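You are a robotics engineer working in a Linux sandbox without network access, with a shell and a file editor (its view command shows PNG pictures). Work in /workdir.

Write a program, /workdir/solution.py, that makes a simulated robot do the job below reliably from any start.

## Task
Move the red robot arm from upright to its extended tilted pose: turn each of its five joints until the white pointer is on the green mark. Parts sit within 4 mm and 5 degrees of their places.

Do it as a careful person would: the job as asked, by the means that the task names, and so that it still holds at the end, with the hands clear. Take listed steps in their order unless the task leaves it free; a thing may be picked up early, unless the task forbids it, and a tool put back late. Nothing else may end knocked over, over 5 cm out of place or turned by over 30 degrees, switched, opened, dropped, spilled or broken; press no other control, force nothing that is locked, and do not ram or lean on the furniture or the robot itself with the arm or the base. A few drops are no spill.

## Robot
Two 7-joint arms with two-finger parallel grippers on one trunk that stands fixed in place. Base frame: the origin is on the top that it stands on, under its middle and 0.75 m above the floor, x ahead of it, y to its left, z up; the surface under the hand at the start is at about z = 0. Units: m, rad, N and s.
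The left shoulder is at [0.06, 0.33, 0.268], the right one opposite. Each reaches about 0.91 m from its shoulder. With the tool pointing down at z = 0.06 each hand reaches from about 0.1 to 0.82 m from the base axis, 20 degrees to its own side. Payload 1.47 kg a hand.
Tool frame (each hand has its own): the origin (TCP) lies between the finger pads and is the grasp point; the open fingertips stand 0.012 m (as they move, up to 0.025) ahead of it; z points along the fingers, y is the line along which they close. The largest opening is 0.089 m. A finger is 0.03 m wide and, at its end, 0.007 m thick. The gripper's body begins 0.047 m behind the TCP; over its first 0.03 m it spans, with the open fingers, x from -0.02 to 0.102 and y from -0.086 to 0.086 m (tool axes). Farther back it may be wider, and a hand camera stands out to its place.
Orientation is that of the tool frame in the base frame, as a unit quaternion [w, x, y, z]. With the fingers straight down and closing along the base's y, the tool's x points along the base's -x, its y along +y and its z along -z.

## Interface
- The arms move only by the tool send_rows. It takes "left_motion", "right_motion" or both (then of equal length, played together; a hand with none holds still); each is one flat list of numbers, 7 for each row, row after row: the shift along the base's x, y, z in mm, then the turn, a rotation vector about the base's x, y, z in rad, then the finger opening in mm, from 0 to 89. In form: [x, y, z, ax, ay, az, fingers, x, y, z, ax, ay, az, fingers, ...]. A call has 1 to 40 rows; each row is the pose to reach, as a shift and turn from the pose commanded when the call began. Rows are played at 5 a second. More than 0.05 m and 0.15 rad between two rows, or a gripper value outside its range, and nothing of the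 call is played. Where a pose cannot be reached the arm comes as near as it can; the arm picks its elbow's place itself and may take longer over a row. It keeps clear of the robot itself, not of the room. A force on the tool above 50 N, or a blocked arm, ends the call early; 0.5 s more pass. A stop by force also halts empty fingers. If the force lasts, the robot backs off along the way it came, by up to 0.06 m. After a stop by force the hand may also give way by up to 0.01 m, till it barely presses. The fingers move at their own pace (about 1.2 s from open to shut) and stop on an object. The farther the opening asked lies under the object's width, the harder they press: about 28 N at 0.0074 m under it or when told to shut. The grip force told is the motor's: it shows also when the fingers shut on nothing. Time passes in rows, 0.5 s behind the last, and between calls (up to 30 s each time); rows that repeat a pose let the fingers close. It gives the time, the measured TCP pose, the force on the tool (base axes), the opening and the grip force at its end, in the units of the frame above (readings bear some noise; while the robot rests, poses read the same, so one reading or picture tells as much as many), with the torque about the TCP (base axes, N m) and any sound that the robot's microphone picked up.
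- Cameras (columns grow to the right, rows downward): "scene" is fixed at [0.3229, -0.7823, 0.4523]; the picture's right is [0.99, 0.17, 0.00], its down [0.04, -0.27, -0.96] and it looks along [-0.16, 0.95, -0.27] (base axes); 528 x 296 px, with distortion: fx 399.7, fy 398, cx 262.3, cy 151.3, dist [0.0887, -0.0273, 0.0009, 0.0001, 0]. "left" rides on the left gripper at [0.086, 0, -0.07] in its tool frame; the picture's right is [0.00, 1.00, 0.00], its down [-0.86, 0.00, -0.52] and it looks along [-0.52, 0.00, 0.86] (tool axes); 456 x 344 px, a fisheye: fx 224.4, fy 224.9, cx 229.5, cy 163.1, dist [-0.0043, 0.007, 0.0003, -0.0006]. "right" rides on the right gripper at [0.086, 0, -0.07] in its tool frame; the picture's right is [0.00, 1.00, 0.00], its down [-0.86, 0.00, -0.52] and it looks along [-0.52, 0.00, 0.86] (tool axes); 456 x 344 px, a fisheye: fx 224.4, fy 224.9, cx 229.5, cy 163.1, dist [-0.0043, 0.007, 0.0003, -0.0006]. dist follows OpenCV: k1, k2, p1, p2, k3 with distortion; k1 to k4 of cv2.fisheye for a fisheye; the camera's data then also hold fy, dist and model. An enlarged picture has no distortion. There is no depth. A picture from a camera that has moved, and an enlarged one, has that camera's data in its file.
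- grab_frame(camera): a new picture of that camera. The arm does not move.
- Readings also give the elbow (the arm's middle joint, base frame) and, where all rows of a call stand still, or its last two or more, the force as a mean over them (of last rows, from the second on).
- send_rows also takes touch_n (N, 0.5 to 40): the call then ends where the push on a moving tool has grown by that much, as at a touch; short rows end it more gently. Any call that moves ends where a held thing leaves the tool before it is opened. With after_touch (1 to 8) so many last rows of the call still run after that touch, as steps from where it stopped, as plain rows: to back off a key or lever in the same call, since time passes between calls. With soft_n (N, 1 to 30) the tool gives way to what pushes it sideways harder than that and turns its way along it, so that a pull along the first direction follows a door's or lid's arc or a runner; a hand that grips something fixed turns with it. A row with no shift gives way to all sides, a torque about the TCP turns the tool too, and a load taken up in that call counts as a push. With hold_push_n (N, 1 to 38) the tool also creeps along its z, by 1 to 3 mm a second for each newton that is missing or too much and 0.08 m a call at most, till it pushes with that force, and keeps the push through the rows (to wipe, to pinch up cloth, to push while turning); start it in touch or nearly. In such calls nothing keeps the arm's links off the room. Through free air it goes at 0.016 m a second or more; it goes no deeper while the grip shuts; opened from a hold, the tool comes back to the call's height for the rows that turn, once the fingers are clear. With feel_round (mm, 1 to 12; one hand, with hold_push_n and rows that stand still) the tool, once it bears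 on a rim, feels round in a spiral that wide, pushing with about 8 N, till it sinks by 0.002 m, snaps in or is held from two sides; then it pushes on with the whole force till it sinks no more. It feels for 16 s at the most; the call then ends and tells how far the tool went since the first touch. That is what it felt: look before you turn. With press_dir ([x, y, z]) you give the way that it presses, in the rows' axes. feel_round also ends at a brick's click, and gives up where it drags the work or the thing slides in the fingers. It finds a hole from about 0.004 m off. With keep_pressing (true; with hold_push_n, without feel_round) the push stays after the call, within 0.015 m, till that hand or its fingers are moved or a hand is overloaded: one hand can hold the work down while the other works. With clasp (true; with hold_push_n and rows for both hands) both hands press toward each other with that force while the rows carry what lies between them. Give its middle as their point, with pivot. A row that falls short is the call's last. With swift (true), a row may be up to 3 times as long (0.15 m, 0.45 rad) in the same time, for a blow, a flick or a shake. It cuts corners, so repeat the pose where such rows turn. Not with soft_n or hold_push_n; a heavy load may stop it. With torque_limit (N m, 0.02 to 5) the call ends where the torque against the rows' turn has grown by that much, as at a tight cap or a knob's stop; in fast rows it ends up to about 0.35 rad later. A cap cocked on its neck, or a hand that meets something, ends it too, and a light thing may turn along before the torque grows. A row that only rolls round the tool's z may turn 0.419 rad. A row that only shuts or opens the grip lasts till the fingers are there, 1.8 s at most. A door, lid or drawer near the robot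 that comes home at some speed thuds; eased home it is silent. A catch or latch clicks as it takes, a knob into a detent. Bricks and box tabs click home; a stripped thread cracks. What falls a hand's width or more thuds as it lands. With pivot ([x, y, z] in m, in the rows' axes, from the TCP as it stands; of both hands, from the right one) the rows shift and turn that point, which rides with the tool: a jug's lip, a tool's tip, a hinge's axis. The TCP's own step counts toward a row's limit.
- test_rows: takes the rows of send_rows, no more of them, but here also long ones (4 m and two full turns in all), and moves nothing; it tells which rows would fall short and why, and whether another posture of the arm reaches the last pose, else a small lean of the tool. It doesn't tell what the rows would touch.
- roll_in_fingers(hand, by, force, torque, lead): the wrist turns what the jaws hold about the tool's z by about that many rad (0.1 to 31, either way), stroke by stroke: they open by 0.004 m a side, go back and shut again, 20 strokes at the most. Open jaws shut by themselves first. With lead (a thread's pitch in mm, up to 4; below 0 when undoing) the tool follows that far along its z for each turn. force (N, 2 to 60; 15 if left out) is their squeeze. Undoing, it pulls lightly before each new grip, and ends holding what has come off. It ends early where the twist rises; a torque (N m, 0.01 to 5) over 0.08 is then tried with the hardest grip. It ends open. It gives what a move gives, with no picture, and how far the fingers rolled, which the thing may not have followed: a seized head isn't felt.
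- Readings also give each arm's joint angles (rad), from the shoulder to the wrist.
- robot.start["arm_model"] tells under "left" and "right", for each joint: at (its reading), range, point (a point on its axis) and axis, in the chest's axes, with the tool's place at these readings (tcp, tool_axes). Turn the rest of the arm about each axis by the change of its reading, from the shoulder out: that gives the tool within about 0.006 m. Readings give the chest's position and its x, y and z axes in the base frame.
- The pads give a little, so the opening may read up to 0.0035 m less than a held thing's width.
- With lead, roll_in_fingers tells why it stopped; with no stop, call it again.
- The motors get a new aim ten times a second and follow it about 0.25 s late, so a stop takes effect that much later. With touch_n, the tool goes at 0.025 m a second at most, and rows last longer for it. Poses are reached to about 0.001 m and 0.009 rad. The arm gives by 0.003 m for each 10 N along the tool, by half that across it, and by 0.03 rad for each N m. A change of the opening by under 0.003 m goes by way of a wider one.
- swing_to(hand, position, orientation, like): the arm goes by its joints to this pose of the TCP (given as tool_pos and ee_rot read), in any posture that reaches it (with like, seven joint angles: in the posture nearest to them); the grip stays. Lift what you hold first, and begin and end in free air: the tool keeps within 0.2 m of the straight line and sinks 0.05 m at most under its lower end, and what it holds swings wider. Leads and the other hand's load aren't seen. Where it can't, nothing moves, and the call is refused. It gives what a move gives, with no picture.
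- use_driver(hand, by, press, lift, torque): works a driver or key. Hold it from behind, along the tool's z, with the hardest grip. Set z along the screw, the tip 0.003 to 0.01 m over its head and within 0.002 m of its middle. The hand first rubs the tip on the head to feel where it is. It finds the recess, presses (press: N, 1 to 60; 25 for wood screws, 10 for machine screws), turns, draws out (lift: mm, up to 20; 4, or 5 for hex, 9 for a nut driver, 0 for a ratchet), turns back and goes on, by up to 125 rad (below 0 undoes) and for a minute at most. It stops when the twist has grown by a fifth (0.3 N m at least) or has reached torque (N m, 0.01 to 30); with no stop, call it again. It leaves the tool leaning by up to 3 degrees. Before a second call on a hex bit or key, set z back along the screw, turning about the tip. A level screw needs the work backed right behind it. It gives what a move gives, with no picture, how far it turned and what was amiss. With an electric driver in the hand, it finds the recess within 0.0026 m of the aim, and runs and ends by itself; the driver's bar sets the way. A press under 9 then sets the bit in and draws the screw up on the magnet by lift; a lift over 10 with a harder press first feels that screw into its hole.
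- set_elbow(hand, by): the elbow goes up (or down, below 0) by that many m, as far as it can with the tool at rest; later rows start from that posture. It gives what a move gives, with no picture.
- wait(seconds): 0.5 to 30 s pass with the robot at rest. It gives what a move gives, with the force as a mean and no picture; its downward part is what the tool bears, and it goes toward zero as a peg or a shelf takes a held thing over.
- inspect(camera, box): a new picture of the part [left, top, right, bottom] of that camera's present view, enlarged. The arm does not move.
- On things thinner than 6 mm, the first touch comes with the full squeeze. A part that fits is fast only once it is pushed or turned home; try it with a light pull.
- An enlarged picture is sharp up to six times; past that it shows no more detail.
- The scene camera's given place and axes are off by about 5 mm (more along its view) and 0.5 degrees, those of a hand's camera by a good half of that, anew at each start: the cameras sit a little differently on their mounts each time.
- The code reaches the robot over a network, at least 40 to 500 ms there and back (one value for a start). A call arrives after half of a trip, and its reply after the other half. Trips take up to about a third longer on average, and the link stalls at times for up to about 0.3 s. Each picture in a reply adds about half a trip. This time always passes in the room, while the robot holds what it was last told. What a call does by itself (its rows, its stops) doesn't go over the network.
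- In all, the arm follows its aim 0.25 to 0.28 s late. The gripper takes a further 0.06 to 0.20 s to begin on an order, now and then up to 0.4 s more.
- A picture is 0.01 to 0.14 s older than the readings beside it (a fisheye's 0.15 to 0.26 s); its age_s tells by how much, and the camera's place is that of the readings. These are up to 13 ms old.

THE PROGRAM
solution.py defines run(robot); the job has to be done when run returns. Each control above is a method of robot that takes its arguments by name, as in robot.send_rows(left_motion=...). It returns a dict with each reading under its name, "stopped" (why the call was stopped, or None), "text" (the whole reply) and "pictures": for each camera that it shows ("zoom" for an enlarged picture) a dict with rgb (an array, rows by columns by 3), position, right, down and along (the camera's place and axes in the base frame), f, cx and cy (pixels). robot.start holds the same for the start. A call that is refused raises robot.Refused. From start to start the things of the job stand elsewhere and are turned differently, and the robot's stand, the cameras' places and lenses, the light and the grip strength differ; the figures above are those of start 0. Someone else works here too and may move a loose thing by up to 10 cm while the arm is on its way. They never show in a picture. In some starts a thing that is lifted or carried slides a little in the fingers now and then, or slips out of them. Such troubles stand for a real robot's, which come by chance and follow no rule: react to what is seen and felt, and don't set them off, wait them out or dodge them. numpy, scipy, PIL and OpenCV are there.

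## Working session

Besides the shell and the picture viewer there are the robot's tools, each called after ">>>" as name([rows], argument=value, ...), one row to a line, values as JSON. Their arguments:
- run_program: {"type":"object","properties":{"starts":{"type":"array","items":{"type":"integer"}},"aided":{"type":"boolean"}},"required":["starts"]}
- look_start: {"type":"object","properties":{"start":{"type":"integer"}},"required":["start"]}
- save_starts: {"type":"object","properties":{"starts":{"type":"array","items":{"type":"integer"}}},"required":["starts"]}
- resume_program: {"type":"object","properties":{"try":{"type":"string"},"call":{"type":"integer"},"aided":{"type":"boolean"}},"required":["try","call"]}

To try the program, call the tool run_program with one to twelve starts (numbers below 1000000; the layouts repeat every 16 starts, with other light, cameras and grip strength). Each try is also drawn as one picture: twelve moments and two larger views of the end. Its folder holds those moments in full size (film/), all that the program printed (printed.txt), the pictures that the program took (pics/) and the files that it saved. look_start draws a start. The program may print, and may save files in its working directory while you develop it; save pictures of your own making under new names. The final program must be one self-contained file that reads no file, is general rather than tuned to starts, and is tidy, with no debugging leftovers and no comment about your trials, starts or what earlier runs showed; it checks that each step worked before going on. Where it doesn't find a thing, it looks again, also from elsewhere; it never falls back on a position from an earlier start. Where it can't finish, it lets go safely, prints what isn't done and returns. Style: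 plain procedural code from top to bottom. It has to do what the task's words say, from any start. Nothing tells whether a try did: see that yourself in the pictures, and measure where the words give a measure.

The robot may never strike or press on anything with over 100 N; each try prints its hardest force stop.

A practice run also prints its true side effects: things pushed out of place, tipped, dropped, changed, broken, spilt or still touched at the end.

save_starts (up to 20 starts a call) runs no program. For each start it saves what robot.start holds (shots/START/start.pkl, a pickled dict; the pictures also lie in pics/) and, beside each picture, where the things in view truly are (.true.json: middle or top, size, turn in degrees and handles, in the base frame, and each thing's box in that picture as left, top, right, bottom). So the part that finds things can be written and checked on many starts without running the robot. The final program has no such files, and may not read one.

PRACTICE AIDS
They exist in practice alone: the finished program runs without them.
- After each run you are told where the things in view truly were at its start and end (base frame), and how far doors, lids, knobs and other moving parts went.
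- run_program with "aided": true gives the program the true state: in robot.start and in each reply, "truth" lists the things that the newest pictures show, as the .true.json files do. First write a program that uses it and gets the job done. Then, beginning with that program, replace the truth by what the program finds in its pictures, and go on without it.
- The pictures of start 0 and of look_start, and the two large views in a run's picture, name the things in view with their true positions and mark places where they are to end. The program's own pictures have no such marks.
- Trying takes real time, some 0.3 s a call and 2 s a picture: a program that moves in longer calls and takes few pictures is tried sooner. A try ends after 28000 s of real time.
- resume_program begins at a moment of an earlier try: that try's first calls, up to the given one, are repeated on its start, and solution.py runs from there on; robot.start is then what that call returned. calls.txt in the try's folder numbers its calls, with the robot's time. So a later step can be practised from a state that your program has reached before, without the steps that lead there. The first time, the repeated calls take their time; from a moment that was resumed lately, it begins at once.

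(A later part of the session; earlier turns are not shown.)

```bash
cd /workdir; sed -n 420,740p w/main.py
```

```text
    score *= (middle >= jump[:, :-2]) & (middle >= jump[:, 2:]) & (middle > 8)
    score *= np.sqrt(np.minimum(middle / 40, 1)) * (1 - 2 * (steps[5:-5] / span) ** 2)
    best = score.argmax(1)
    left, top, right = (jump[np.arange(len(best)), best + k] for k in range(3))
    offset = steps[5:-5][best] + .25 * (left - right) / np.minimum(left - 2 * top + right, -1e-6)
    found = score.max(1) > .25
    return dict(view=view, spots=spots, links=links, normal=normal, size=size, found=found, sure=sure,
                goal=(uv * normal).sum(1) + offset * found, noise=np.hypot(.5, .0003 / size))


def misses(edges, x):
    points = placed(link_frames(x), edges['links'], edges['spots'])
    return (pixels(edges['view'], camera_frame(edges['view'], x), points) * edges['normal']).sum(1) - edges['goal']


def fit(views, prior, spread, reaches):
    """One update of the estimate from the pictures; also the share of each link's edges that agree with it."""
    x, trust = prior.copy(), np.linalg.inv(spread)
    for reach in reaches:
        matches = [edges for edges in (match_edges(view, x, reach) for view in views) if edges]
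        for edges in matches:
            slot, now = CAMERAS[edges['view']['camera']], misses(edges, x)
            edges['slope'] = np.zeros((len(now), SIZE))
            for k in [*range(11), *range(slot, slot + 6)]:
                edges['slope'][:, k] = (misses(edges, changed(x, k, x[k] + 1e-5)) - now) / 1e-5
        for _ in range(4):
            info, pull = trust.copy(), trust @ (prior - x)
            for edges in matches:
                miss, scale = misses(edges, x), np.maximum(edges['noise'], reach / 3 / edges['size'])
                weight = edges['found'] * (1 + edges['sure']) / 2 / (1 + (miss / scale) ** 2) ** 2 / (4 * edges['noise']) ** 2
                info += edges['slope'].T @ (edges['slope'] * weight[:, None])
                pull -= edges['slope'].T @ (miss * weight)
            x = x + np.linalg.solve(info, pull)
    agree, total = np.zeros(6), np.zeros(6)
    for edges in matches:
        close = abs(misses(edges, x)) < np.maximum(2 * edges['noise'], .0012 / edges['size'])
        np.add.at(agree, edges['links'], edges['found'] & close)
        np.add.at(total, edges['links'], 1)
    return dict(x=x, spread=np.linalg.inv(info), agree=agree, total=total)


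def plausible(result):
    agree, total = result['agree'], result['total']
    return agree.sum() > max(150, .55 * total.sum()) and (agree[UPPER:] + 10 > .4 * total[UPPER:]).all()


def red_cover(views, points):
    """For each set of points inside red parts, how red the pictures are there."""
    score = 0
    for view in views:
        red = cv2.GaussianBlur(redness(view['image']), (0, 0), view['f'] / 150)
        uv = np.clip(pixels(view, camera_frame(view, np.zeros(SIZE)), points) + 1.5, 0, np.array(red.shape[::-1]) + 1).astype(int)
        score = score + np.pad(red, 1)[uv[..., 1], uv[..., 0]]
    return np.sqrt(score + .3).mean(-1)


def red_probes(x):
    probes = [(TURRET, (0, 0, .08)), (TURRET, (0, -.024, .1)), (WRIST, (0, 0, 0)), (WRIST, (.02, 0, 0)), (WRIST, (.038, 0, 0))]
    probes += [(UPPER, (u, 0, z)) for u in (-.014, .014) for z in (0, .04, .08, .12)]
    probes += [(FORE, (u, .023, z)) for u in (.02, .05, .08, .11) for z in (-.011, .011)]
    return placed(link_frames(x), *(np.array(column) for column in zip(*probes)))


def base_guesses(views, x):
    """The likeliest places and turns of the base anywhere between our arms, for the joint angles in x."""
    probes = red_probes(changed(x, slice(0, 6), (0, 0, .012, 0, 0, 0)))
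    places = np.array(list(itertools.product(np.arange(.06, .5, .012), np.arange(-.33, .34, .012), [0])))
    yaws = np.radians(np.arange(0, 360, 7.5))
    scores = np.array([red_cover(views, places[:, None] + probes @ rot((0, 0, yaw)).T) for yaw in yaws])
    guesses = []
    for _ in range(4):
        turn, place = np.unravel_index(scores.argmax(), scores.shape)
        guesses.append(changed(x, slice(0, 6), (*places[place, :2], .012, 0, 0, yaws[turn])))
        scores[np.ix_(np.cos(yaws - yaws[turn]) > .95, np.linalg.norm(places - places[place], axis=1) < .03)] = 0
    return guesses


def take(job, camera, centre=None, radius=None):
    """A whole picture, or an enlarged one of the ball round a point; None if that is out of view."""
    robot, lens = job['robot'], job['robot'].start['pictures'][camera]
    if centre is None:
        picture = robot.grab_frame(camera=camera)['pictures'][camera]
    else:
        pose = job['mounts'][camera] if camera == 'scene' else tool_pose(job, camera) @ job['mounts'][camera]
        size = np.array(lens['rgb'].shape[1::-1])
        half = np.clip(lens['f'] * radius / np.linalg.norm(centre - pose[:3, 3]), 25, 95)
        middle = pixels(lens, pose, centre)
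        corners = np.clip([middle - half, middle + half], 0, size).astype(int)
        if (corners[1] - corners[0]).min() < half:
            return None
        picture = robot.inspect(camera=camera, box=corners.ravel().tolist())['pictures']['zoom']
    balls = [arm_balls(job['arms'][hand], posture(job, hand)[None], job['now'][hand + '_opening']) for hand in HANDS]
    return dict(picture, camera=camera, image=cv2.GaussianBlur(picture['rgb'].astype(np.float32), (0, 0), .6),
                balls=(np.concatenate([b[0][0] for b in balls]), np.concatenate([b[1] for b in balls])))


def close_ups(job, camera):
    frames = link_frames(job['x'])
    lower, upper = placed(frames, [BASE, FORE], np.array([(0, 0, .085), (.095, .01, 0)]))
    if camera == 'scene':
        return [take(job, camera, lower, .095), take(job, camera, upper, .09)]
    return [take(job, camera, lower, .115), take(job, camera, upper, .135)]


def loosen(job, base, joints):
    """Allow for the base having moved by about so many m, and the joints by so many rad."""
    doubt = np.r_[base, base, base / 2, [base * 5] * 3, np.broadcast_to(joints, 5), [1e-4] * 18]
    job['spread'] = job['spread'] + np.diag(doubt ** 2)


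def look(job, hand, focus=None):
    """Update the estimate from this hand's camera and the scene camera; search afresh if it no longer fits."""
    job['now'] = job['robot'].wait(seconds=.5)
    views = close_ups(job, hand) if focus is None else [take(job, hand), take(job, hand, focus, .08)]
    views = [view for view in views + close_ups(job, 'scene') if view]
    loosen(job, .0007, .003)
    result = fit(views, job['x'], job['spread'], (.008, .004, .0025, .0015))
    if plausible(result):
        job.update(x=result['x'], spread=result['spread'])
        read_dials(job, views)
        return True
    return refind(job, views + [take(job, camera) for camera in CAMERAS])


def refind(job, views):
    """Fit from many first guesses: the last estimate, the last turn gone otherwise, the base somewhere else."""
    loosen(job, .012, .03)
    x = job['x']
    guesses = [x] if job['found'] else []
    if job['turned']:
        joint, before = job['turned']
        guesses += [changed(x, 6 + joint, before + (x[6 + joint] - before) * share) for share in (.8, .6, .4, .2, 0)]
    best = None
    for guess in guesses + base_guesses([view for view in views if 'model' in view], x):
        result = fit(views, guess, job['spread'], (.025, .016, .01, .006, .004, .0025, .0015))
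        if plausible(result) and (best is None or result['agree'].sum() > best['agree'].sum()):
            best = result
            if best['agree'].sum() > .7 * best['total'].sum():
                break
    if best:
        job.update(x=best['x'], spread=best['spread'], found=True, turned=None)
    return best is not None


def read_dials(job, views):
    """Add up how green each degree of each dial looks, and put each mark where that speaks most for it."""
    x = job['x']
    for joint, scale in enumerate(SCALES):
        points = dial_points(x, joint, scale)
        green, weight = job['dials'][joint]
        for view in views:
            camera = camera_frame(view, x)
            uv = pixels(view, camera, points)
            along, across = np.gradient(uv, axis=0), np.gradient(uv, axis=1)
            area = abs(along[..., 0] * across[..., 1] - along[..., 1] * across[..., 0])
            sharp = np.minimum(area / (np.linalg.norm(across, axis=2) + 1e-9), 1.5) ** 2 * np.minimum(area, 1)
            sharp *= minimum_filter1d(in_sight(view, x, points.reshape(-1, 3), .0003).reshape(sharp.shape), 5, axis=0)
            green += (sharp * greenness(sample(view['image'], uv))).sum(1)
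            weight += sharp.sum(1)
        half = MARK_HALVES[joint]
        window = np.exp(-(np.arange(-2 * half, 2 * half + 1) / (1.1 * half)) ** 4)
        score = np.convolve((green - .3 * weight) / (weight + .3), window, 'same')
        score -= .3 * abs(scale - x[6 + joint])
        best = score.argmax()
        seen = np.pad(weight, 2 * half)[best + half - 2:best + 3 * half + 3] > .5
        job['marks'][joint] = scale[abs(scale - scale[best]) < .1][score[abs(scale - scale[best]) < .1] > score[best] - .1].mean()
        job['glimpsed'][joint] = (green / (weight + .3))[abs(scale - scale[best]) < .1].sum() > 1.5
        job['read'][joint] = score[best] > .5 * half and seen[:4].all() and seen[-4:].all()


# ---------------------------------------------------------------- moving

def posture(job, hand):
    return np.array(job['now'][hand + '_joint angles'])


def tool_pose(job, hand):
    w, x, y, z = job['now'][hand + '_ee_rot']
    return frame(Rotation.from_quat([x, y, z, w]).as_rotvec(), job['now'][hand + '_tool_pos'])


def rows_for(start, poses, opening):
    rows, last = [], start
    for pose in poses:
        shift, turn = difference(last, pose)
        count = int(max(np.linalg.norm(shift) / .025, np.linalg.norm(turn) / .1)) + 1
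        for t in np.arange(1, count + 1) / count:
            between = frame(turn * t, last[:3, 3] + shift * t)
            between[:3, :3] = between[:3, :3] @ last[:3, :3]
            offset, angle = difference(start, between)
            rows += [*offset * 1000, *angle, opening * 1000]
        last = pose
    return [float(value) for value in rows]


def move(job, hand, poses, opening, **guard):
    """Go through the poses in straight lines; False if the move was stopped."""
    job['now'] = job['robot'].send_rows(**{hand + '_motion': rows_for(job['aim'][hand], poses, opening)}, **guard)
    job['aim'][hand] = tool_pose(job, hand) if job['now']['stopped'] else poses[-1]
    return not job['now']['stopped']


def set_fingers(job, hand, opening):
    move(job, hand, [job['aim'][hand]], opening)


def swing(job, hand, target, pose):
    x, y, z, w = Rotation.from_matrix(pose[:3, :3]).as_quat().tolist()
    try:
        job['now'] = job['robot'].swing_to(hand=hand, position=pose[:3, 3].tolist(), orientation=[w, x, y, z],
                                           like=target.tolist())
    except job['robot'].Refused:
        return False
    job['aim'][hand] = tool_pose(job, hand) if job['now']['stopped'] else pose
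    return not job['now']['stopped']


def clear_routes(job, hand, target):
    """Lists of postures that lead from the present one to the target through free air, the plainest first."""
    arm, opening, here = job['arms'][hand], job['now'][hand + '_opening'], posture(job, hand)
    excuse = min(0, clearance(job, hand, here[None], opening, job['x'])[0])
    stops, checked = [here, target], {}

    def add(postures):
        stops.extend(postures)
        return range(len(stops) - len(postures), len(stops))

    def above(end):
        poses = np.repeat(chain(arm, end[None])[2], 4, 0)
        poses[0] = backed(poses[0], .04)
        poses[1:, 2, 3] = np.maximum(poses[1:, 2, 3] + .02, (.37, .38, .44))
        poses[2:, 0, 3] = np.minimum(poses[2:, 0, 3], (.27, .24))
        return add(solve(arm, poses, np.tile(end, (4, 1)), 15)[0])

    def clear(a, b):
        if (a, b) not in checked:
            way = np.linspace(stops[a], stops[b], int(abs(stops[b] - stops[a]).max() / .06) + 3)
            from_here, from_target = abs(way - here).max(1), abs(way - target).max(1)
            wanted = np.minimum(np.minimum(from_here * .06 + excuse, from_target * .06) - .005, .015)
            checked[a, b] = (clearance(job, hand, way, opening, job['x']) > wanted).all()
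        return checked[a, b]

    firsts, lasts = above(here), above(target)
    middles = (stops[firsts[-1]] + stops[lasts[-1]]) / 2 + job['dice'].normal(0, .3, (20, 7))
    middles = add([*np.clip(middles, *arm['limits'].T), PARK])
    for vias in ((), (firsts,), (lasts,), (firsts, lasts), (middles,), (firsts, middles, lasts)):
        for route in itertools.product([0], *vias, [1]):
            if all(clear(a, b) for a, b in zip(route, route[1:])):
                yield [stops[k] for k in route[1:]]


def travel(job, hand, target, pose=None):
    """Swing an arm to a posture; where a swing is refused or stopped, try another route."""
    for attempt in range(4):
        route = next(itertools.islice(clear_routes(job, hand, target), attempt, None), None)
        if route is None:
            return False
        poses = list(chain(job['arms'][hand], np.array(route))[2])
        if all(swing(job, hand, *stop) for stop in zip(route, poses if pose is None else poses[:-1] + [pose])):
            return True
    return False


def park(job, hand):
    if hand not in job['parked'] and not travel(job, hand, PARK):
        raise GiveUp(f'the {hand} arm found no clear way back')
    job['parked'].add(hand)


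def bring(job, option, opening):
    """Park the idle arm and bring the other to the option's pose with its fingers so far open."""
    hand = option['hand']
    park(job, other_hand(hand))
    job['parked'].discard(hand)
    job['hand'] = hand
    if abs(job['now'][hand + '_opening'] - opening) > .004 and clearance(job, hand, posture(job, hand)[None], opening, job['x']) > 0:
        set_fingers(job, hand, opening)
    return travel(job, hand, option['posture'], option['pose'])


# ---------------------------------------------------------------- planning

def rank_paths(job, paths, states, opening, costs):
    """Try tool paths (one pose for each state of the red arm) with both arms; the clear ones, best first."""
    seeds = np.array([(a, b, c, 2, 0, 1.5, roll) for a, b, c in ((.9, -.4, -.3), (1.6, -.9, -.8), (.2, -.3, .7)) for roll in (-2, 0, 2)])
    options = []
    for hand in HANDS:
        arm = job['arms'][hand]
        which = np.repeat(np.arange(len(paths)), len(seeds))
        first, reached = solve(arm, paths[which, 0], np.tile(seeds, (len(paths), 1)), 22)
        distinct = np.unique(np.c_[which, np.round(first / .5)][reached], axis=0, return_index=True)[1]
        which, first = which[reached][distinct], first[reached][distinct]
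        now, gap, spare = first, np.full(len(which), np.inf), np.full(len(which), np.inf)
        for step, x in enumerate(states):
            if not len(which):
                break
            now, reached = solve(arm, paths[which, step], now, 4)
            gap = np.minimum(gap, clearance(job, hand, now, opening, x))
            spare = np.minimum(spare, np.minimum(now - arm['limits'][:, 0], arm['limits'][:, 1] - now).min(1))
            keep = reached & (gap > 0) & (spare > .03)
            which, first, now, gap, spare = (v[keep] for v in (which, first, now, gap, spare))
        for k, start, room, slack in zip(which, first, gap, spare):
            cost = costs[k] - 25 * min(room, .025) - 1.5 * min(slack, .4) + .06 * abs(start - posture(job, hand)).max()
            cost += .15 * abs(start[[0, 2, 4]] - seeds[0, [0, 2, 4]]).sum() + .15 * (hand != job['hand'])
            options.append(dict(cost=cost, hand=hand, index=k, posture=start, pose=paths[k, 0], room=room))
    return sorted(options, key=lambda option: option['cost'])


def grip_pose(centre, closing, approach, back, flip):
    closing = np.array(closing) * flip
    pose = np.eye(4)
    pose[:3] = np.c_[np.cross(closing, approach), closing, approach, np.array(centre) - back * approach]
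    return pose


def grips_for(joint):
    """Families of grips (link, width, extra cost, tool poses in the link's frame) by which a joint can be turned."""
    def leaning(axis, degrees, approach=(0, 0, -1)):
        return rot(np.radians(degrees) * np.array(axis)) @ approach

    forearm = [grip_pose((.063, .0234, 0), (0, 1, 0), leaning((0, 1, 0), lean), .008, flip)
```

```bash
cd /workdir; sed -n 740,1010p w/main.py; cat w/dev.py w/offl.py w/show.py w/ed.py
```

```text
    forearm = [grip_pose((.063, .0234, 0), (0, 1, 0), leaning((0, 1, 0), lean), .008, flip)
               for lean in (-30, -20, -10, 0, 10, 20, 30) for flip in (1, -1)]
    upper = [grip_pose((0, side, .13), (1, 0, 0), leaning((1, 0, 0), lean), .008, flip)
             for side, lean in ((-.009, 0), (-.015, 0), (-.013, 15), (-.015, 30), (-.016, 45)) for flip in (1, -1)]
    claw = {}
    for width, closing, rear in ((.044, (0, 1, 0), .008), (.021, (0, 0, 1), .0135)):
        claw[width] = []
        for face, lean, flip in itertools.product((1, -1), (-45, -30, -15, 0, 15, 30, 45), (1, -1)):
            c, s = np.cos(np.radians(lean)), np.sin(np.radians(lean))
            approach = c * face * np.cross(closing, (1, 0, 0)) - [s, 0, 0]
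            centre = (rear + .015 * c + max(.016 * s, -.017 * s * (width < .03)), 0, 0)
            claw[width].append(grip_pose(centre, closing, approach, .008, flip))
    if joint in (0, 2):
        return [(FORE, .018, 0, forearm)]
    if joint == 1:
        return [(UPPER, .0425, 0, upper), (FORE, .018, 2, forearm)]
    return [(CLAW, width, 0, poses) for width, poses in claw.items()]


def sweep(x, joint, goal, step):
    count = int(abs(goal - x[6 + joint]) / step) + 2
    return [changed(x, 6 + joint, angle) for angle in np.linspace(x[6 + joint], goal, count)]


def plan_turn(job, x, joint, goal):
    """The ways to turn one joint to an angle, best first."""
    states = sweep(x, joint, goal, np.radians(9))
    if min(red_clearance(job, state) for state in sweep(x, joint, goal, np.radians(3))) < min(.006, red_clearance(job, x) - .002):
        return []
    options = []
    for link, width, extra, grips in grips_for(joint):
        held = np.array([link_frames(state)[link] @ np.array(grips) for state in states])
        paths = np.swapaxes(np.array([*(backed(held[0], HOVER * t) for t in (1, .6, .3)), *held,
                                      *(backed(held[-1], HOVER * t) for t in (.3, .6, 1))]), 0, 1)
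        lean = np.arccos(np.clip(-paths[..., 2, 2].min(1), -1, 1))
        usable = np.flatnonzero(lean < np.radians(75))
        if len(usable):
            squareness = np.array([abs(grips[k][0, 2]) if link != UPPER else abs(grips[k][1, 2]) for k in usable])
            for option in rank_paths(job, paths[usable], [x] * 3 + states + states[-1:] * 3, width + .026,
                                     extra + lean[usable] ** 2 + .4 * squareness):
                options.append(dict(option, link=link, width=width, grip=grips[usable[option['index']]]))
    return sorted(options, key=lambda option: option['cost'])


def next_goal(job, x, joint):
    """A long turn is made in equal stages, with a new grip for each."""
    error = job['marks'][joint] - x[6 + joint]
    return x[6 + joint] + error / max(1, np.ceil(abs(error) / np.radians(55 if joint == 4 else 70)))


def plan_order(job, x, joints, dead):
    """An order of turns, each of them possible, that puts these joints on their marks; None if there is none."""
    if not joints:
        return []
    for joint in joints:
        goal = next_goal(job, x, joint)
        after = changed(x, 6 + joint, goal)
        key = tuple(np.round(after[JOINTS], 2))
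        if key not in dead and plan_turn(job, x, joint, goal):
            rest = plan_order(job, after, [k for k in joints if abs(job['marks'][k] - after[6 + k]) > 1e-6], dead)
            if rest is not None:
                return [joint] + rest
            dead.add(key)
    return None


def plan_view(job, wanted, earlier):
    """Camera poses on the dials' side that show the wanted dials well and differ from the earlier ones."""
    x, frames = job['x'], link_frames(job['x'])
    centre = placed(frames, [TURRET, FORE], np.array([(0, 0, .11), (.07, 0, 0)])).mean(0)
    spots = []
    for joint in wanted:
        unseen = job['dials'][joint][1] < .5
        if job['glimpsed'][joint]:
            near = abs(SCALES[joint] - job['marks'][joint]) < np.radians(MARK_HALVES[joint] + 3)
            unseen = unseen & near if (unseen & near).any() else near
        spots.append(dial_points(x, joint, SCALES[joint][unseen | ~unseen.any()][::2]).reshape(-1, 3))
    poses, costs = [], []
    for around, above in itertools.product((-50, -25, 0, 20, 40, 60), (25, 40, 55, 70)):
        a, b = np.radians(around), np.radians(above)
        out = frames[TURRET, :3, :3] @ [-np.sin(a) * np.cos(b), np.cos(a) * np.cos(b), np.sin(b)]
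        side = np.cross(out, [0, 0, 1]) / np.cos(b)
        side /= np.linalg.norm(side)
        shown = sum((cast(frames, centre + .3 * out, points)[0] > .999).mean() for points in spots)
        cost = .5 * abs(a) + 1.2 * abs(b - .6) - 3 * shown + sum(10 * max(0, out @ old - .8) for old in earlier)
        for distance, nod, roll in itertools.product((.27, .33), (.15, -.1), (0, -.6, .6)):
            camera = np.eye(4)
            camera[:3] = np.c_[side, np.cross(-out, side), -out, centre + distance * out]
            poses.append(camera @ frame((0, 0, roll)) @ frame((-nod, 0, 0)))
            costs.append(cost + .3 * abs(roll) + 4 * abs(distance - .29) + .2 * (nod < 0))
    tools = np.array(poses) @ np.linalg.inv(job['mounts']['left'])
    for batch in np.array_split(np.argsort(costs), 5):
        options = rank_paths(job, tools[batch, None], [x], .089, np.array(costs)[batch])
        distinct = {option['index']: option for option in options[::-1] if option['room'] > .012}
        for option in sorted(distinct.values(), key=lambda option: option['cost'])[:4]:
            yield dict(option, out=-poses[batch[option['index']]][:3, 2])


# ---------------------------------------------------------------- the job

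def begin(robot):
    job = dict(robot=robot, now=robot.start, arms={hand: arm_model(robot.start, hand) for hand in HANDS}, mounts={},
               hand=None, parked=set(), holding=None, give=GIVE.copy(), dice=np.random.default_rng(0),
               x=changed(np.zeros(SIZE), JOINTS, UPRIGHT), found=False, turned=None,
               dials=[np.zeros((2, len(scale))) for scale in SCALES], marks=UPRIGHT.copy(),
               glimpsed=np.zeros(5, bool), read=np.zeros(5, bool))
    job['aim'] = {hand: tool_pose(job, hand) for hand in HANDS}
    for camera in CAMERAS:
        pose = camera_frame(dict(robot.start['pictures'][camera], camera=camera), job['x'])
        job['mounts'][camera] = pose if camera == 'scene' else np.linalg.inv(job['aim'][camera]) @ pose
    scene, hand = [.005, .005, .009, .009, .009, .009], [.003, .003, .006, .005, .005, .005]
    job['spread'] = np.diag(np.r_[[.002] * 6, .03, [.01] * 4, scene, hand, hand] ** 2)
    return job


def draw_back_hands(job):
    """Take the hands out between the red arm below and the lamp above, then up to their parking places."""
    for hand in sorted(HANDS, key=lambda hand: -abs(job['aim'][hand][1, 3])):
        x, y, _ = job['aim'][hand][:3, 3]
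        aside = .3 if hand == 'left' else -.3
        poses = [changed(job['aim'][hand], (slice(3), 3), place) for place in ((x, y, .345), (.26, aside, .345), (.26, aside, .45))]
        if not (move(job, hand, poses, .089) and swing(job, hand, PARK, chain(job['arms'][hand], PARK[None])[2][0])):
            raise GiveUp(f'the {hand} hand could not be drawn back')
        job['parked'].add(hand)


def find_red_arm(job):
    """Look from the parking places, and if need be from further in, one hand at a time."""
    for hand in HANDS:
        park(job, hand)
    job['now'] = job['robot'].wait(seconds=.5)
    if refind(job, [take(job, camera) for camera in CAMERAS]):
        return
    for inward, hand in itertools.product((.15, .28), HANDS):
        parked = job['aim'][hand]
        reached = move(job, hand, [changed(parked, (1, 3), parked[1, 3] - np.sign(parked[1, 3]) * inward)], .089)
        job['now'] = job['robot'].wait(seconds=.5)
        found = refind(job, [take(job, camera) for camera in CAMERAS])
        if not (move(job, hand, [parked], .089) and reached):
            raise GiveUp(f'the {hand} hand was stopped on its way')
        if found:
            return
    raise GiveUp('the red arm was not found')


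def errors(job):
    return job['marks'] - job['x'][JOINTS]


def survey(job, known, least):
    """Look at the dials from at least so many places, and on until each mark is 'glimpsed' or fully 'read'."""
    earlier, good = [], 0
    for _ in range(least + 4):
        wanted = np.flatnonzero(~job[known] | (np.sqrt(np.diag(job['spread'])[JOINTS]) > np.radians(.9)))
        if good >= least and not len(wanted):
            break
        for option in plan_view(job, wanted, earlier):
            if bring(job, option, .089):
                earlier.append(option['out'])
                if look(job, option['hand']):
                    good += 1
                else:
                    find_red_arm(job)
                break
    if not good:
        raise GiveUp('there was no clear view of the dials')


def let_go(job):
    """Open the fingers and draw them back off the red arm."""
    if job['holding']:
        hand, opening = job['holding']
        set_fingers(job, hand, opening)
        goal = backed(job['aim'][hand], HOVER)
        if not (move(job, hand, [goal], opening, touch_n=12) or move(job, hand, [goal], opening + .012, touch_n=20)):
            raise GiveUp(f'the {hand} hand is caught on the red arm')
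        job['holding'] = None


def turn_joint(job, joint):
    """Grip the link behind a joint, turn it toward its mark, let go and look; True if it went as planned."""
    options = plan_turn(job, job['x'], joint, next_goal(job, job['x'], joint))
    distinct = {(option['hand'], option['link'], option['width'], option['index']): option for option in options[::-1]}
    for option in sorted(distinct.values(), key=lambda option: option['cost'])[job['dice'].integers(job['misses'] + 1):][:6]:
        hand, opening = option['hand'], option['width'] + .026
        if not bring(job, option, opening):
            continue
        planned = backed(option['pose'], -HOVER)[:3, 3]
        if not look(job, hand, planned):
            find_red_arm(job)
            return False
        x = job['x']
        start, goal = x[6 + joint], next_goal(job, x, joint)
        way = np.sign(goal - start)
        held = [link_frames(state)[option['link']] @ option['grip']
                for state in sweep(x, joint, goal + way * job['give'][joint], np.radians(4))]
        if np.linalg.norm(held[0][:3, 3] - planned) > .012:
            return False
        rows = rows_for(job['aim'][hand], [held[0], *held[1::2], held[-1], backed(held[-1], HOVER)], opening)
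        if 'every row is in reach' not in job['robot'].test_rows(**{hand + '_motion': rows})['text']:
            continue

        if not move(job, hand, [backed(held[0], HOVER * .9)], opening):
            return False
        if abs(job['now'][hand + '_opening'] - opening) > .003:
            set_fingers(job, hand, opening)
        job['holding'] = hand, opening
        gripped = move(job, hand, [held[0]], opening, touch_n=8)
        if gripped:
            set_fingers(job, hand, 0)
            gripped = abs(job['now'][hand + '_opening'] - option['width']) < .006
        finished = gripped and move(job, hand, held[1:], 0, touch_n=20)
        if gripped:
            turned = np.linalg.norm(difference(held[0], job['aim'][hand])[1])
            job.update(x=changed(x, 6 + joint, goal if finished else start + way * turned), turned=(joint, start))
        let_go(job)

        loosen(job, .003, np.radians(1 + 3 * np.eye(5)[joint]))
        if not look(job, hand, backed(job['aim'][hand], -HOVER)[:3, 3]):
            find_red_arm(job)
        job['turned'] = None
        short = way * (goal - job['x'][6 + joint])
        if finished and abs(short) < np.radians(6):
            job['give'][joint] = np.clip(job['give'][joint] + .5 * short, 0, np.radians(5))
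        return finished and abs(short) < np.radians(6)
    return False


def set_pose(job):
    """Turn the joints one by one until a fresh look at the dials shows all pointers on their marks."""
    survey(job, 'glimpsed', 2)
    order, checked, job['misses'] = [], False, 0
    for turns in range(24):
        joints = [joint for joint in (4, 0, 1, 2, 3) if abs(errors(job)[joint]) > (AIM if turns < 16 else ACCEPT)]
        if joints:
            order = [joint for joint in order if joint in joints] or plan_order(job, job['x'], joints, set())
            if not order:
                raise GiveUp('there is no room to turn the remaining joints')
            if turn_joint(job, order.pop(0)):
                job['misses'] = 0
            else:
                order, job['misses'] = [], job['misses'] + 1
            checked = False
        elif not checked:
            survey(job, 'read', 1)
            checked = True
        else:
            return


def run(robot):
    job = begin(robot)
    try:
        draw_back_hands(job)
        find_red_arm(job)
        set_pose(job)
    except (GiveUp, robot.Refused) as reason:
        print('Stopped:', reason)
    try:
        let_go(job)
        for hand in HANDS:
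            park(job, hand)
    except (GiveUp, robot.Refused) as reason:
        print('The hands are not clear:', reason)
    for name, error, glimpsed in zip(JOINT_NAMES, errors(job), job['glimpsed']):
        if not glimpsed:
            print(f'Not done: the green mark of the {name} was not found.')
        elif abs(error) > ACCEPT:
            print(f'Not done: the {name} is {np.degrees(abs(error)):.0f} degrees off its mark.')
        else:
            print(f'The {name} is on its mark, {np.degrees(abs(error)):.1f} degrees from the middle.')
"dev wrapper: logs what main does, next to the truth when aided"
import sys,time,pickle,copy,traceback
sys.path.insert(0,'/workdir/w')
import numpy as np
from lib import truth_state
from t3 import x_of
import main as M
np.set_printoptions(precision=1,suppress=True,linewidth=220)
T={}; LOG=[]
def true_x():
    try: return x_of(*truth_state(T),29)
    except Exception as e: return None
class Proxy:
    def __init__(s,r):
        s.r=r; s.start=r.start; s.Refused=r.Refused; s.n=0; s.note(r.start)
    def note(s,r):
        for t in r.get('truth',[]) or []: T[t['name']]=t
    def __getattr__(s,name):
        f=getattr(s.r,name)
        def call(**kw):
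            s.n+=1
            try: r=f(**kw)
            except s.Refused as e:
                print('   #%d %s REFUSED %s'%(s.n,name,e)); raise
            s.note(r)
            if name in('send_rows','swing_to'):
                h=kw.get('hand') or ('left' if 'left_motion' in kw else 'right')
                extra=''
                if name=='swing_to' and 'like' in kw: extra='like-miss %.2f'%abs(np.array(r[h+'_joint angles'])-kw['like']).max()
                else: extra='rows %d'%(len(kw[h+'_motion'])//7)
                print('   #%d t%.0f %s %s %s F%s open %s q%s %s'%(s.n,r['clock'],name,h,r[h+'_tool_pos'],r[h+'_ft_force'],r[h+'_opening'],np.array(r[h+'_joint angles']),extra), ('STOP '+str(r['stopped'])) if r['stopped'] else '', r['text'][r['text'].find('short')-60:][:200] if 'short' in r['text'] else '')
            if name=='test_rows': print('   #%d test'%s.n,{k:v for k,v in r.items() if k not in('pictures',)} if 0 else r['text'][:300].replace('\n',' '))
            return r
        return call
def show(x): return 'b %s tilt %s yaw %.1f q %s'%(x[:3]*1000,np.degrees(x[3:5]),np.degrees(x[5]),np.degrees(x[6:11]))
def wrap(name,after):
    f=getattr(M,name)
    def g(*a,**k):
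        t=time.process_time(); r=f(*a,**k); after(r,time.process_time()-t,*a,**k); return r
    setattr(M,name,g)
def pack(w):
    import cv2
    if 'packed' not in w: w['packed']=dict({k:v for k,v in w.items() if k not in('image','rgb')},png=cv2.imencode('.jpg',w['rgb'],[cv2.IMWRITE_JPEG_QUALITY,98,cv2.IMWRITE_JPEG_SAMPLING_FACTOR,cv2.IMWRITE_JPEG_SAMPLING_FACTOR_444])[1])
    return w['packed']
def a_fit(r,dt,views,prior,spread,reaches):
    print('  fit %d views reach %.3f agree %s of %s ok %s %.1fs'%(len(views),reaches[0],r['agree'].astype(int),r['total'].astype(int),M.plausible(r),dt))
    LOG.append(dict(views=[pack(w) for w in views],prior=prior.copy(),spread=spread.copy(),reaches=reaches,x=r['x'].copy(),true=true_x(),ok=M.plausible(r)))
def a_look(r,dt,job,*a,**k):
    x=job['x']; print('LOOK',r,show(x),'marks',np.degrees(job['marks']),job['glimpsed']*1+job['read'],'sd',np.degrees(np.sqrt(np.diag(job['spread'])[6:11])))
    t=true_x()
    if t is not None:
        d=x-t; d[5]=(d[5]+np.pi)%(2*np.pi)-np.pi
        print('  TRUE',show(t),'| err',show(d),'tip',1000*(M.link_frames(x)[5][:3,3]-M.link_frames(t)[5][:3,3]))
def install():
    wrap('fit',a_fit); wrap('look',a_look); wrap('find_red_arm',a_look)
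    wrap('plan_order',lambda r,dt,job,x,joints,dead: x is job['x'] and print('ORDER',r,'%.1fs'%dt))
    f=M.turn_joint
    def tj(job,joint,*a,**k):
        print('TURN',joint,'error %.1f'%np.degrees(M.errors(job)[joint])); r=f(job,joint,*a,**k); print('TURNED',joint,r,np.degrees(M.errors(job))); return r
    M.turn_joint=tj
def run(robot):
    install(); p=Proxy(robot); t0=time.time(); out=sys.stdout; sys.stdout=open('log.txt','w',buffering=1)
    try: M.run(p)
    finally:
        pickle.dump(LOG,open('log.pkl','wb')); print('cpu %.0f wall %.0f'%(time.process_time(),time.time()-t0))
        sys.stdout=out; txt=open('log.txt').read().splitlines()
        print('\n'.join(l[:170] for l in txt if 'STOP' in l or 'REFUSED' in l or 'False' in l and not l.startswith('  fit') or 'ORDER' in l or l.startswith(('Not','Stopped','The hands','cpu')))[-900:]); print([l for l in txt if l.startswith('LOOK')][-1:])
from rect import *
import main as M, time
from t3 import x_of
class FakeRobot: pass
def fake(st,B=None):
    r=FakeRobot(); r.start=pickle.load(open(f'/workdir/shots/{st}/start.pkl','rb')); job=M.begin(r)
    job['x']=x_of(*truth_state(truth(st)),29); job['marks']=np.radians([0,-35,50,-50,90]); job['glimpsed'][:]=True
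    for h in M.HANDS: job['now'][h+'_joint angles']=M.PARK
    return job
if __name__=='__main__':
    for st in map(int,sys.argv[1:]) if sys.argv[1:] else range(16):
        job=fake(st); x=job['x']
        t=time.time(); goal=M.changed(x,M.JOINTS,job['marks'])
        o=M.plan_order(job,x,[4,0,1,2,3],set()) if M.red_clearance(job,goal)>.003 else None
        v=[next(M.plan_view(job,range(5),[]))]
        print(st,'goal room %.3f'%M.red_clearance(job,goal),o,'views',len(v),'%.1fs'%(time.time()-t),end=' ')
        for j in o or []:
            g=M.next_goal(job,x,j); op=M.plan_turn(job,x,j,g); x=M.changed(x,6+j,g); print('| %d:%s%d n%d c%.1f r%.0f'%(j,op[0]['hand'][0],op[0]['link'],len(op),op[0]['cost'],op[0]['room']*1000),end=' ')
        print(flush=True)
from rect import *
import main as M
from t3 import x_of
def prep(p,cam=None):
    v=dict(p,camera=cam) if cam else dict(p)
    if 'png' in v: v['rgb']=cv2.imdecode(v['png'],1)
    v['image']=cv2.GaussianBlur(v['rgb'].astype(np.float32),(0,0),.6)
    v.setdefault('balls',(np.array([[9.,9,9]]),np.array([.01]))); return v
def draw(view,x,s=2,parts=None,reach=.0015,crop=None,dots=True):
    im=cv2.resize(view['rgb'][...,::-1],None,fx=s,fy=s,interpolation=cv2.INTER_CUBIC); im=(255*(im/255.)**.75).astype(np.uint8)
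    e=M.match_edges(view,x,reach) if dots else None
    if e:
        uv=M.pixels(view,M.camera_frame(view,x),M.placed(M.link_frames(x),e['links'],e['spots'])); ok=e['found']&(abs(M.misses(e,x))<np.maximum(2*e['noise'],.0012/e['size']))
        for (u,v),k in zip(uv,ok): cv2.circle(im,(int((u+.5)*s*8),int((v+.5)*s*8)),9,(255,255,0) if k else (0,255,255),-1,cv2.LINE_AA,3)
    return im
def grid(ims,n):
    h=max(i.shape[0] for i in ims); w=max(i.shape[1] for i in ims)
    ims=[cv2.copyMakeBorder(i,0,h-i.shape[0],0,w-i.shape[1],0) for i in ims]
    while len(ims)%n: ims.append(ims[0]*0)
    return np.vstack([np.hstack(ims[i:i+n]) for i in range(0,len(ims),n)])
class Ed:
    def __init__(s,f='/workdir/w/main.py'): s.f=f; s.s=open(f).read()
    def between(s,a,b,new):
        assert s.s.count(a)==1,(a,s.s.count(a))
        i=s.s.index(a); j=s.s.index(b,i) if b else len(s.s); s.s=s.s[:i]+new+s.s[j:]
    def rep(s,a,b):
        assert s.s.count(a)==1,(a,s.s.count(a)); s.s=s.s.replace(a,b)
    def save(s): open(s.f,'w').write(s.s)
```

```bash
cd /workdir; ls runs; ls runs/009_start12 runs/009_start12/film; cat runs/009_start12/log.txt | cut -c1-200 | grep -v '^  fit' | tail -60; cat w/lib.py | head -80
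```

```text
003_start1
003_start14
003_start8
004_start1
005_start1
006_start0
007_start0
008_start0
008_start11
009_start0
009_start12
009_start14
runs/009_start12:
calls.txt
film
film.png
log.pkl
log.txt
pics
printed.txt
solution.py

runs/009_start12/film:
00_0s.png
01_22s.png
02_35s.png
03_63s.png
04_82s.png
05_101s.png
06_115s.png
07_138s.png
08_166s.png
09_200s.png
10_224s.png
11_255s.png
   #80 t148 send_rows left [0.1417, -0.0835, 0.3341] F[0.0, -0.8, -0.4] open 0.0437 q[ 1.2 -0.2  0.2  1.9 -0.   1.4 -0.5] rows 3  
LOOK True b [164.2 -12.4  15.7] tilt [ 0.2 -4. ] yaw 250.4 q [ 0.3 -0.8 -1.3  0.7 91.4] marks [  0.  -34.5  49.  -50.5  91.5] [2 2 2 1 2] sd [0.5 0.3 0.2 0.4 1.1]
  TRUE b [163.5 -12.6  14.8] tilt [ 0.2 -4. ] yaw -109.5 q [ 0.2 -0.7 -1.4  0.7 91.6] | err b [0.7 0.2 0.8] tilt [ 0. -0.] yaw -0.1 q [ 0.1 -0.1  0.1 -0.  -0.2] tip [ 0.5 -0.1  0.8]
TURNED 0 True [ -0.3 -33.7  50.3 -51.2   0.1]
TURN 3 error -51.2
   #86 t155 send_rows left [0.1417, -0.0834, 0.3338] F[1.3, -0.3, -0.1] open 0.0697 q[ 1.2 -0.2  0.2  1.9 -0.   1.4 -0.5] rows 1  
   #87 t156 swing_to left [0.1385, -0.085, 0.3747] F[0.6, -0.4, -0.6] open 0.0697 q[ 1.2 -0.2  0.2  1.8 -0.   1.5 -0.5] like-miss 0.01  
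   #88 t159 swing_to left [0.1526, -0.1771, 0.4398] F[-0.3, 0.1, -0.5] open 0.0697 q[ 0.8  0.4  0.1  1.5  1.3  2.  -0.4] like-miss 0.09  
   #89 t160 swing_to left [0.1525, -0.1762, 0.2627] F[-0.2, 0.4, -0.1] open 0.0697 q[ 0.9  0.6 -0.   1.7  1.2  1.9 -0.7] like-miss 0.01  
LOOK True b [164.  -12.1  15.3] tilt [ 0.2 -4. ] yaw 250.4 q [ 0.3 -0.8 -1.3  0.7 91.3] marks [  0.  -34.5  49.  -50.5  90.5] [2 2 2 1 2] sd [0.5 0.2 0.2 0.2 0.9]
  TRUE b [163.5 -12.6  14.8] tilt [ 0.2 -4. ] yaw -109.5 q [ 0.2 -0.7 -1.4  0.7 91.6] | err b [0.5 0.5 0.5] tilt [ 0. -0.] yaw -0.1 q [ 0.1 -0.1  0.1  0.  -0.3] tip [0.4 0.4 0.6]
   #95 test every row is in reach
   #96 t167 send_rows left [0.1464, -0.1774, 0.2626] F[0.0, -0.5, -0.3] open 0.0697 q[ 0.9  0.6 -0.   1.7  1.2  1.9 -0.7] rows 1  
   #97 t170 send_rows left [0.0919, -0.1861, 0.2598] F[-0.5, 0.6, 0.3] open 0.0697 q[ 1.   0.5  0.   1.8  1.3  1.8 -0.8] rows 3  
   #98 t172 send_rows left [0.0922, -0.1862, 0.2593] F[0.4, -0.7, -0.5] open 0.0437 q[ 1.   0.5  0.   1.8  1.3  1.8 -0.8] rows 1  
   #99 t176 send_rows left [0.1047, -0.1628, 0.2121] F[-1.5, -0.7, 0.1] open 0.0437 q[ 1.2  0.5 -0.1  1.7  0.9  1.7  0.1] rows 14  
   #100 t177 send_rows left [0.1051, -0.1629, 0.2122] F[-0.1, 0.4, -0.3] open 0.0702 q[ 1.2  0.5 -0.1  1.7  0.9  1.7  0.1] rows 1  
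   #101 t181 send_rows left [0.1582, -0.1633, 0.2393] F[0.7, 0.1, -0.7] open 0.0702 q[ 1.1  0.5 -0.1  1.6  0.9  1.8  0.1] rows 3  
LOOK True b [163.6 -11.2  15.1] tilt [ 0.3 -3.9] yaw 250.5 q [  0.4  -0.8  -1.5 -52.   91.3] marks [  0.  -34.5  49.  -50.5  90.5] [2 2 2 1 2] sd [0.7 0.3 0.4 0.3 0.9]
  TRUE b [163.4 -12.7  14.7] tilt [ 0.2 -3.9] yaw -109.6 q [  0.5  -0.7  -1.9 -51.7  91.3] | err b [0.2 1.4 0.3] tilt [0.1 0. ] yaw 0.1 q [-0.1 -0.1  0.4 -0.3  0. ] tip [0.3 0.5 0.6]
TURNED 3 True [ -0.4 -33.7  50.5   1.5  -0.8]
TURN 1 error -33.7
   #107 t188 swing_to left [0.1579, -0.164, 0.3704] F[-0.5, 0.4, 0.3] open 0.0702 q[ 1.   0.4 -0.1  1.3  0.9  2.   0.4] like-miss 0.04  
   #108 t190 swing_to left [0.1271, -0.0105, 0.3363] F[-0.5, 0.7, -0.6] open 0.0702 q[ 1.  -0.5  0.4  2.2  0.1  1.4  0.9] like-miss 0.02  
LOOK True b [164.2 -12.1  15.5] tilt [ 0.3 -3.9] yaw 250.4 q [  0.5  -0.7  -1.7 -51.8  91.3] marks [  0.  -34.5  49.  -54.   90.5] [2 2 2 2 2] sd [0.5 0.2 0.2 0.3 0.9]
  TRUE b [163.4 -12.7  14.7] tilt [ 0.2 -3.9] yaw -109.6 q [  0.5  -0.7  -1.9 -51.7  91.3] | err b [0.8 0.6 0.8] tilt [ 0.2 -0. ] yaw 0.0 q [-0.  -0.   0.2 -0.1  0. ] tip [ 0.7 -0.1  0.6]
   #114 test every row is in reach
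   #115 t197 send_rows left [0.1275, -0.0111, 0.3309] F[0.3, 0.6, -0.3] open 0.0688 q[ 1.  -0.5  0.4  2.2  0.1  1.4  0.9] rows 1  
   #116 t200 send_rows left [0.1302, -0.0096, 0.2759] F[-0.7, 0.0, 1.0] open 0.0688 q[ 1.  -0.5  0.4  2.3  0.1  1.3  0.9] rows 3  
   #117 t202 send_rows left [0.1308, -0.0101, 0.2766] F[-0.8, -0.8, 0.3] open 0.0443 q[ 1.  -0.5  0.4  2.3  0.1  1.3  0.9] rows 1  
   #118 t207 send_rows left [0.1074, -0.0821, 0.2509] F[-1.4, 4.5, 3.7] open 0.0443 q[ 1.1  0.4  0.6  1.6 -0.4  1.9  1.4] rows 9  
   #119 t209 send_rows left [0.1074, -0.0822, 0.2509] F[0.6, 0.3, 0.1] open 0.0682 q[ 1.1  0.4  0.6  1.6 -0.4  1.9  1.4] rows 1  
   #120 t212 send_rows left [0.0945, -0.1158, 0.2984] F[0.2, -0.5, -0.5] open 0.0682 q[ 1.2  0.5  0.6  1.3 -0.4  2.1  1.4] rows 3  
LOOK True b [164.1 -12.1  15.6] tilt [ 0.3 -3.9] yaw 250.6 q [  0.5 -34.   -1.9 -52.   91.5] marks [  0.  -34.5  49.5 -54.5  90.5] [2 2 2 2 2] sd [0.6 0.2 0.2 0.4 1.1]
  TRUE b [163.3 -12.5  14.8] tilt [ 0.2 -3.9] yaw -109.6 q [  0.8 -34.   -2.  -51.8  91.3] | err b [0.8 0.5 0.8] tilt [ 0.1 -0. ] yaw 0.2 q [-0.3 -0.   0.1 -0.2  0.2] tip [0.5 0.5 0.5]
TURNED 1 True [-0.5 -0.5 51.4 -2.5 -1. ]
TURN 2 error 51.4
   #126 t219 send_rows left [0.0947, -0.1157, 0.2982] F[-0.5, 0.4, 0.3] open 0.0441 q[ 1.2  0.5  0.6  1.3 -0.4  2.1  1.4] rows 1  
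   #127 t221 swing_to left [0.1228, -0.1554, 0.2733] F[1.0, 0.0, 0.6] open 0.0441 q[ 1.6  0.3 -0.1  1.6 -0.2  1.6  2.8] like-miss 0.03  
LOOK True b [164.  -11.9  15.5] tilt [ 0.2 -4. ] yaw 250.6 q [  0.6 -34.1  -1.9 -52.1  91.6] marks [  0.  -34.5  50.  -54.5  90.5] [2 2 2 2 2] sd [0.4 0.2 0.2 0.3 1. ]
  TRUE b [163.3 -12.5  14.8] tilt [ 0.2 -3.9] yaw -109.6 q [  0.8 -34.   -2.  -51.8  91.3] | err b [0.7 0.6 0.7] tilt [ 0.  -0.1] yaw 0.1 q [-0.2 -0.1  0.1 -0.3  0.3] tip [0.3 0.6 0.4]
   #133 test every row is in reach
   #134 t228 send_rows left [0.1234, -0.1537, 0.268] F[0.9, 0.0, -0.1] open 0.0441 q[ 1.6  0.3 -0.1  1.6 -0.2  1.6  2.8] rows 1  
   #135 t231 send_rows left [0.1326, -0.1401, 0.2164] F[0.3, 0.1, -0.3] open 0.0441 q[ 1.6  0.2 -0.1  1.8 -0.2  1.4  2.8] rows 3  
   #136 t233 send_rows left [0.1321, -0.1397, 0.2161] F[-2.2, 2.7, 0.9] open 0.018 q[ 1.6  0.2 -0.1  1.8 -0.2  1.4  2.8] rows 1  
   #137 t237 send_rows left [0.1269, -0.1406, 0.2692] F[0.0, 1.7, -10.5] open 0.018 q[ 1.6 -0.3 -0.2  2.5  0.4  0.4  2.2] rows 14  
   #138 t239 send_rows left [0.1267, -0.1407, 0.2693] F[0.5, 0.6, -0.9] open 0.0436 q[ 1.6 -0.3 -0.2  2.5  0.4  0.4  2.2] rows 1  
   #139 t242 send_rows left [0.1342, -0.1079, 0.3181] F[-0.8, -0.2, -0.1] open 0.0436 q[ 1.5 -0.5 -0.2  2.5  0.4  0.6  2.3] rows 3  
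LOOK True b [164.3 -12.8  15.7] tilt [ 0.  -4.1] yaw 250.5 q [  0.8 -33.4  49.1 -59.8  91.8] marks [  0.  -34.5  50.  -54.5  90.5] [2 2 2 2 2] sd [0.9 0.3 0.2 0.4 1.5]
  TRUE b [163.4 -12.7  15. ] tilt [ 0.1 -3.9] yaw -109.6 q [  0.9 -33.3  49.2 -60.6  91.3] | err b [ 0.9 -0.   0.7] tilt [-0.1 -0.3] yaw 0.2 q [-0.1 -0.1 -0.1  0.8  0.5] tip [-0.1 -0.2  0.6]
TURNED 2 True [-0.8 -1.1  0.9  5.3 -1.3]
ORDER None 0.2s
Stopped: there is no room to turn the remaining joints
   #148 t255 swing_to left [0.2494, 0.3841, 0.4703] F[-0.7, -0.5, 0.6] open 0.0436 q[ 0.5 -0.9 -0.4  1.9 -0.1  2.   1.7] like-miss 0.60  
The turret is on its mark, 0.8 degrees from the middle.
The shoulder is on its mark, 1.1 degrees from the middle.
The elbow is on its mark, 0.9 degrees from the middle.
Not done: the wrist is 5 degrees off its mark.
The claw roll is on its mark, 1.3 degrees from the middle.
cpu 39 wall 206
import numpy as np, pickle
from scipy.spatial.transform import Rotation as Rot
np.set_printoptions(precision=3,suppress=True,linewidth=200)
def rv(v): return Rot.from_rotvec(v).as_matrix()
def q2R(q): return Rot.from_quat([q[1],q[2],q[3],q[0]]).as_matrix()
def R2q(R):
    q=Rot.from_matrix(R).as_quat(); return [float(q[3]),float(q[0]),float(q[1]),float(q[2])]
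def unit(v): v=np.array(v,float); return v/np.linalg.norm(v)
CP=np.array([0.086,0,-0.07]); CA=unit([-0.5177,0,0.8556])
def view_pose(target,az,el,dist,tilt):
    "camera at azimuth az, elevation el from the target; tool leaning by tilt toward the target"
    h=np.array([np.cos(az),np.sin(az),0]); cam=np.array(target)+dist*(h*np.cos(el)+np.array([0,0,np.sin(el)]))
    z=-h*np.sin(tilt)+np.array([0,0,-np.cos(tilt)]); x=h*np.cos(tilt)+np.array([0,0,-np.sin(tilt)])
    R=np.c_[x,np.cross(z,x),z]
    return cam-R@CP,R
def project(p,X):
    d=np.atleast_2d(X)-p['position']; x=d@p['right']; y=d@p['down']; z=d@p['along']
    m=p.get('model')
    if m=='fisheye':
        r=np.hypot(x,y)+1e-12; t=np.arctan2(r,z); k=p['dist']; s=t*(1+k[0]*t**2+k[1]*t**4+k[2]*t**6+k[3]*t**8)/r; a=x*s;b=y*s
    else:
        a=x/z;b=y/z
        if m=='radial':
            k=p['dist']; r2=a*a+b*b; s=1+k[0]*r2+k[1]*r2**2+k[4]*r2**3
            a,b=a*s+2*k[2]*a*b+k[3]*(r2+2*a*a), b*s+k[2]*(r2+2*b*b)+2*k[3]*a*b
    return np.c_[p['cx']+p['f']*a,p['cy']+p.get('fy',p['f'])*b]
class H:
    def __init__(s,robot):
        s.r=robot; s.last=robot.start; s.cmd={}; s.open={}; s.T={}; s.log=[]
        s.note(robot.start)
        for h in('left','right'):
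            s.cmd[h]=(np.array(s.last[h+'_tool_pos']),q2R(s.last[h+'_ee_rot'])); s.open[h]=89
    def note(s,r):
        s.last=r
        for t in r.get('truth',[]) or []: s.T[t['name']]=t
    def state(s):
        T=s.T; return 'base %s yaw %s tilt %s | '%(T['robot arm']['centre'],T['robot arm']['yaw'],T['robot arm']['tilt'])+' '.join(str(T[n]['now']) if n in T else '?' for n in['arm turret','upper arm','forearm','wrist','gripper'])
    def path(s,h,poses,op=None,**kw):
        for i in range(0,len(poses),40):
            p0,R0=s.cmd[h]; rows=[]
            if op is not None: s.open[h]=op
            for p,R in poses[i:i+40]:
                rows+=list((p-p0)*1000)+list(Rot.from_matrix(R@R0.T).as_rotvec())+[s.open[h]]
            r=s.r.send_rows(**{h+'_motion':[float(x) for x in rows]},**kw); s.note(r)
            if r['stopped'] or kw:
                s.cmd[h]=(np.array(r[h+'_tool_pos']),q2R(r[h+'_ee_rot']))
                if r['stopped']: print('STOPPED',r['stopped']); return r
            else: s.cmd[h]=poses[i:i+40][-1]
        return r
    def go(s,h,p,R,op=None,step=0.03,**kw):
        p0,R0=s.cmd[h]; w=Rot.from_matrix(R@R0.T).as_rotvec()
        n=int(max(np.linalg.norm(p-p0)/step,np.linalg.norm(w)/0.14))+1
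        return s.path(h,[(p0+(p-p0)*t,rv(w*t)@R0) for t in np.arange(1,n+1)/n],op,**kw)
    def swing(s,h,p,R,**kw):
        r=s.r.swing_to(hand=h,position=[float(x) for x in p],orientation=R2q(R),**kw); s.note(r); s.cmd[h]=(np.array(p),R); return r
    def zoom(s,cam,X,half,pic):
        u,v=project(pic,X)[0]; hh,w=pic['rgb'].shape[:2]; hv=half*hh/w
        r=s.r.inspect(camera=cam,box=[int(max(u-half,0)),int(max(v-hv,0)),int(min(u+half,w)),int(min(v+hv,hh))]); s.note(r)
        return r['pictures']['zoom']
    def ft(s,h):
        r=s.last; return 'F %s M %s open %s grip %s'%(r[h+'_ft_force'],r[h+'_ft_torque'],r[h+'_opening'],r[h+'_grip_force'])
def T4(R=np.eye(3),p=(0,0,0)):
    M=np.eye(4); M[:3,:3]=R; M[:3,3]=p; return M
def links(B,q):
    "frames (u,v,z) of turret, upper, fore, wrist, gripper; q in degrees"
    q=np.radians(q); F=[B@T4(rv([0,0,q[0]]))]
    F.append(F[-1]@T4(rv([0,-q[1],0]),(0,0,.125))); F.append(F[-1]@T4(rv([0,-q[2],0]),(0,0,.13)))
    F.append(F[-1]@T4(rv([0,-q[3],0]),(.12,0,0))); F.append(F[-1]@T4(rv([-q[4],0,0]),(.044,0,0)))
    return F
def truth_state(T):
    q=[T[n]['now'] if n in T else 45. for n in['arm turret','upper arm','forearm','wrist','gripper']]
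    S,E,W,G=[np.array(T[n]['pivot']) for n in['upper arm','forearm','wrist','gripper']]
    from scipy.optimize import least_squares
    c=np.array(T['robot arm']['centre'])
    def mk(x): return T4(rv([x[3],x[4],0])@rv([0,0,x[5]]),x[:3])
    def res(x):
        B=mk(x); F=links(B,q)
        r=[F[i+1][:3,3]-P for i,P in enumerate([S,E,W,G])]+[(B@[0,0,.035,1])[:3]-c,(-F[1][:3,1]-T['upper arm']['axis'])*0.1]
        r+=[(F[2]@[.06,.023,0,1])[:3]-T['forearm']['handles'][0],(F[1]@[0,0,.065,1])[:3]-T['upper arm']['handles'][0]]
        return np.concatenate(r)
```

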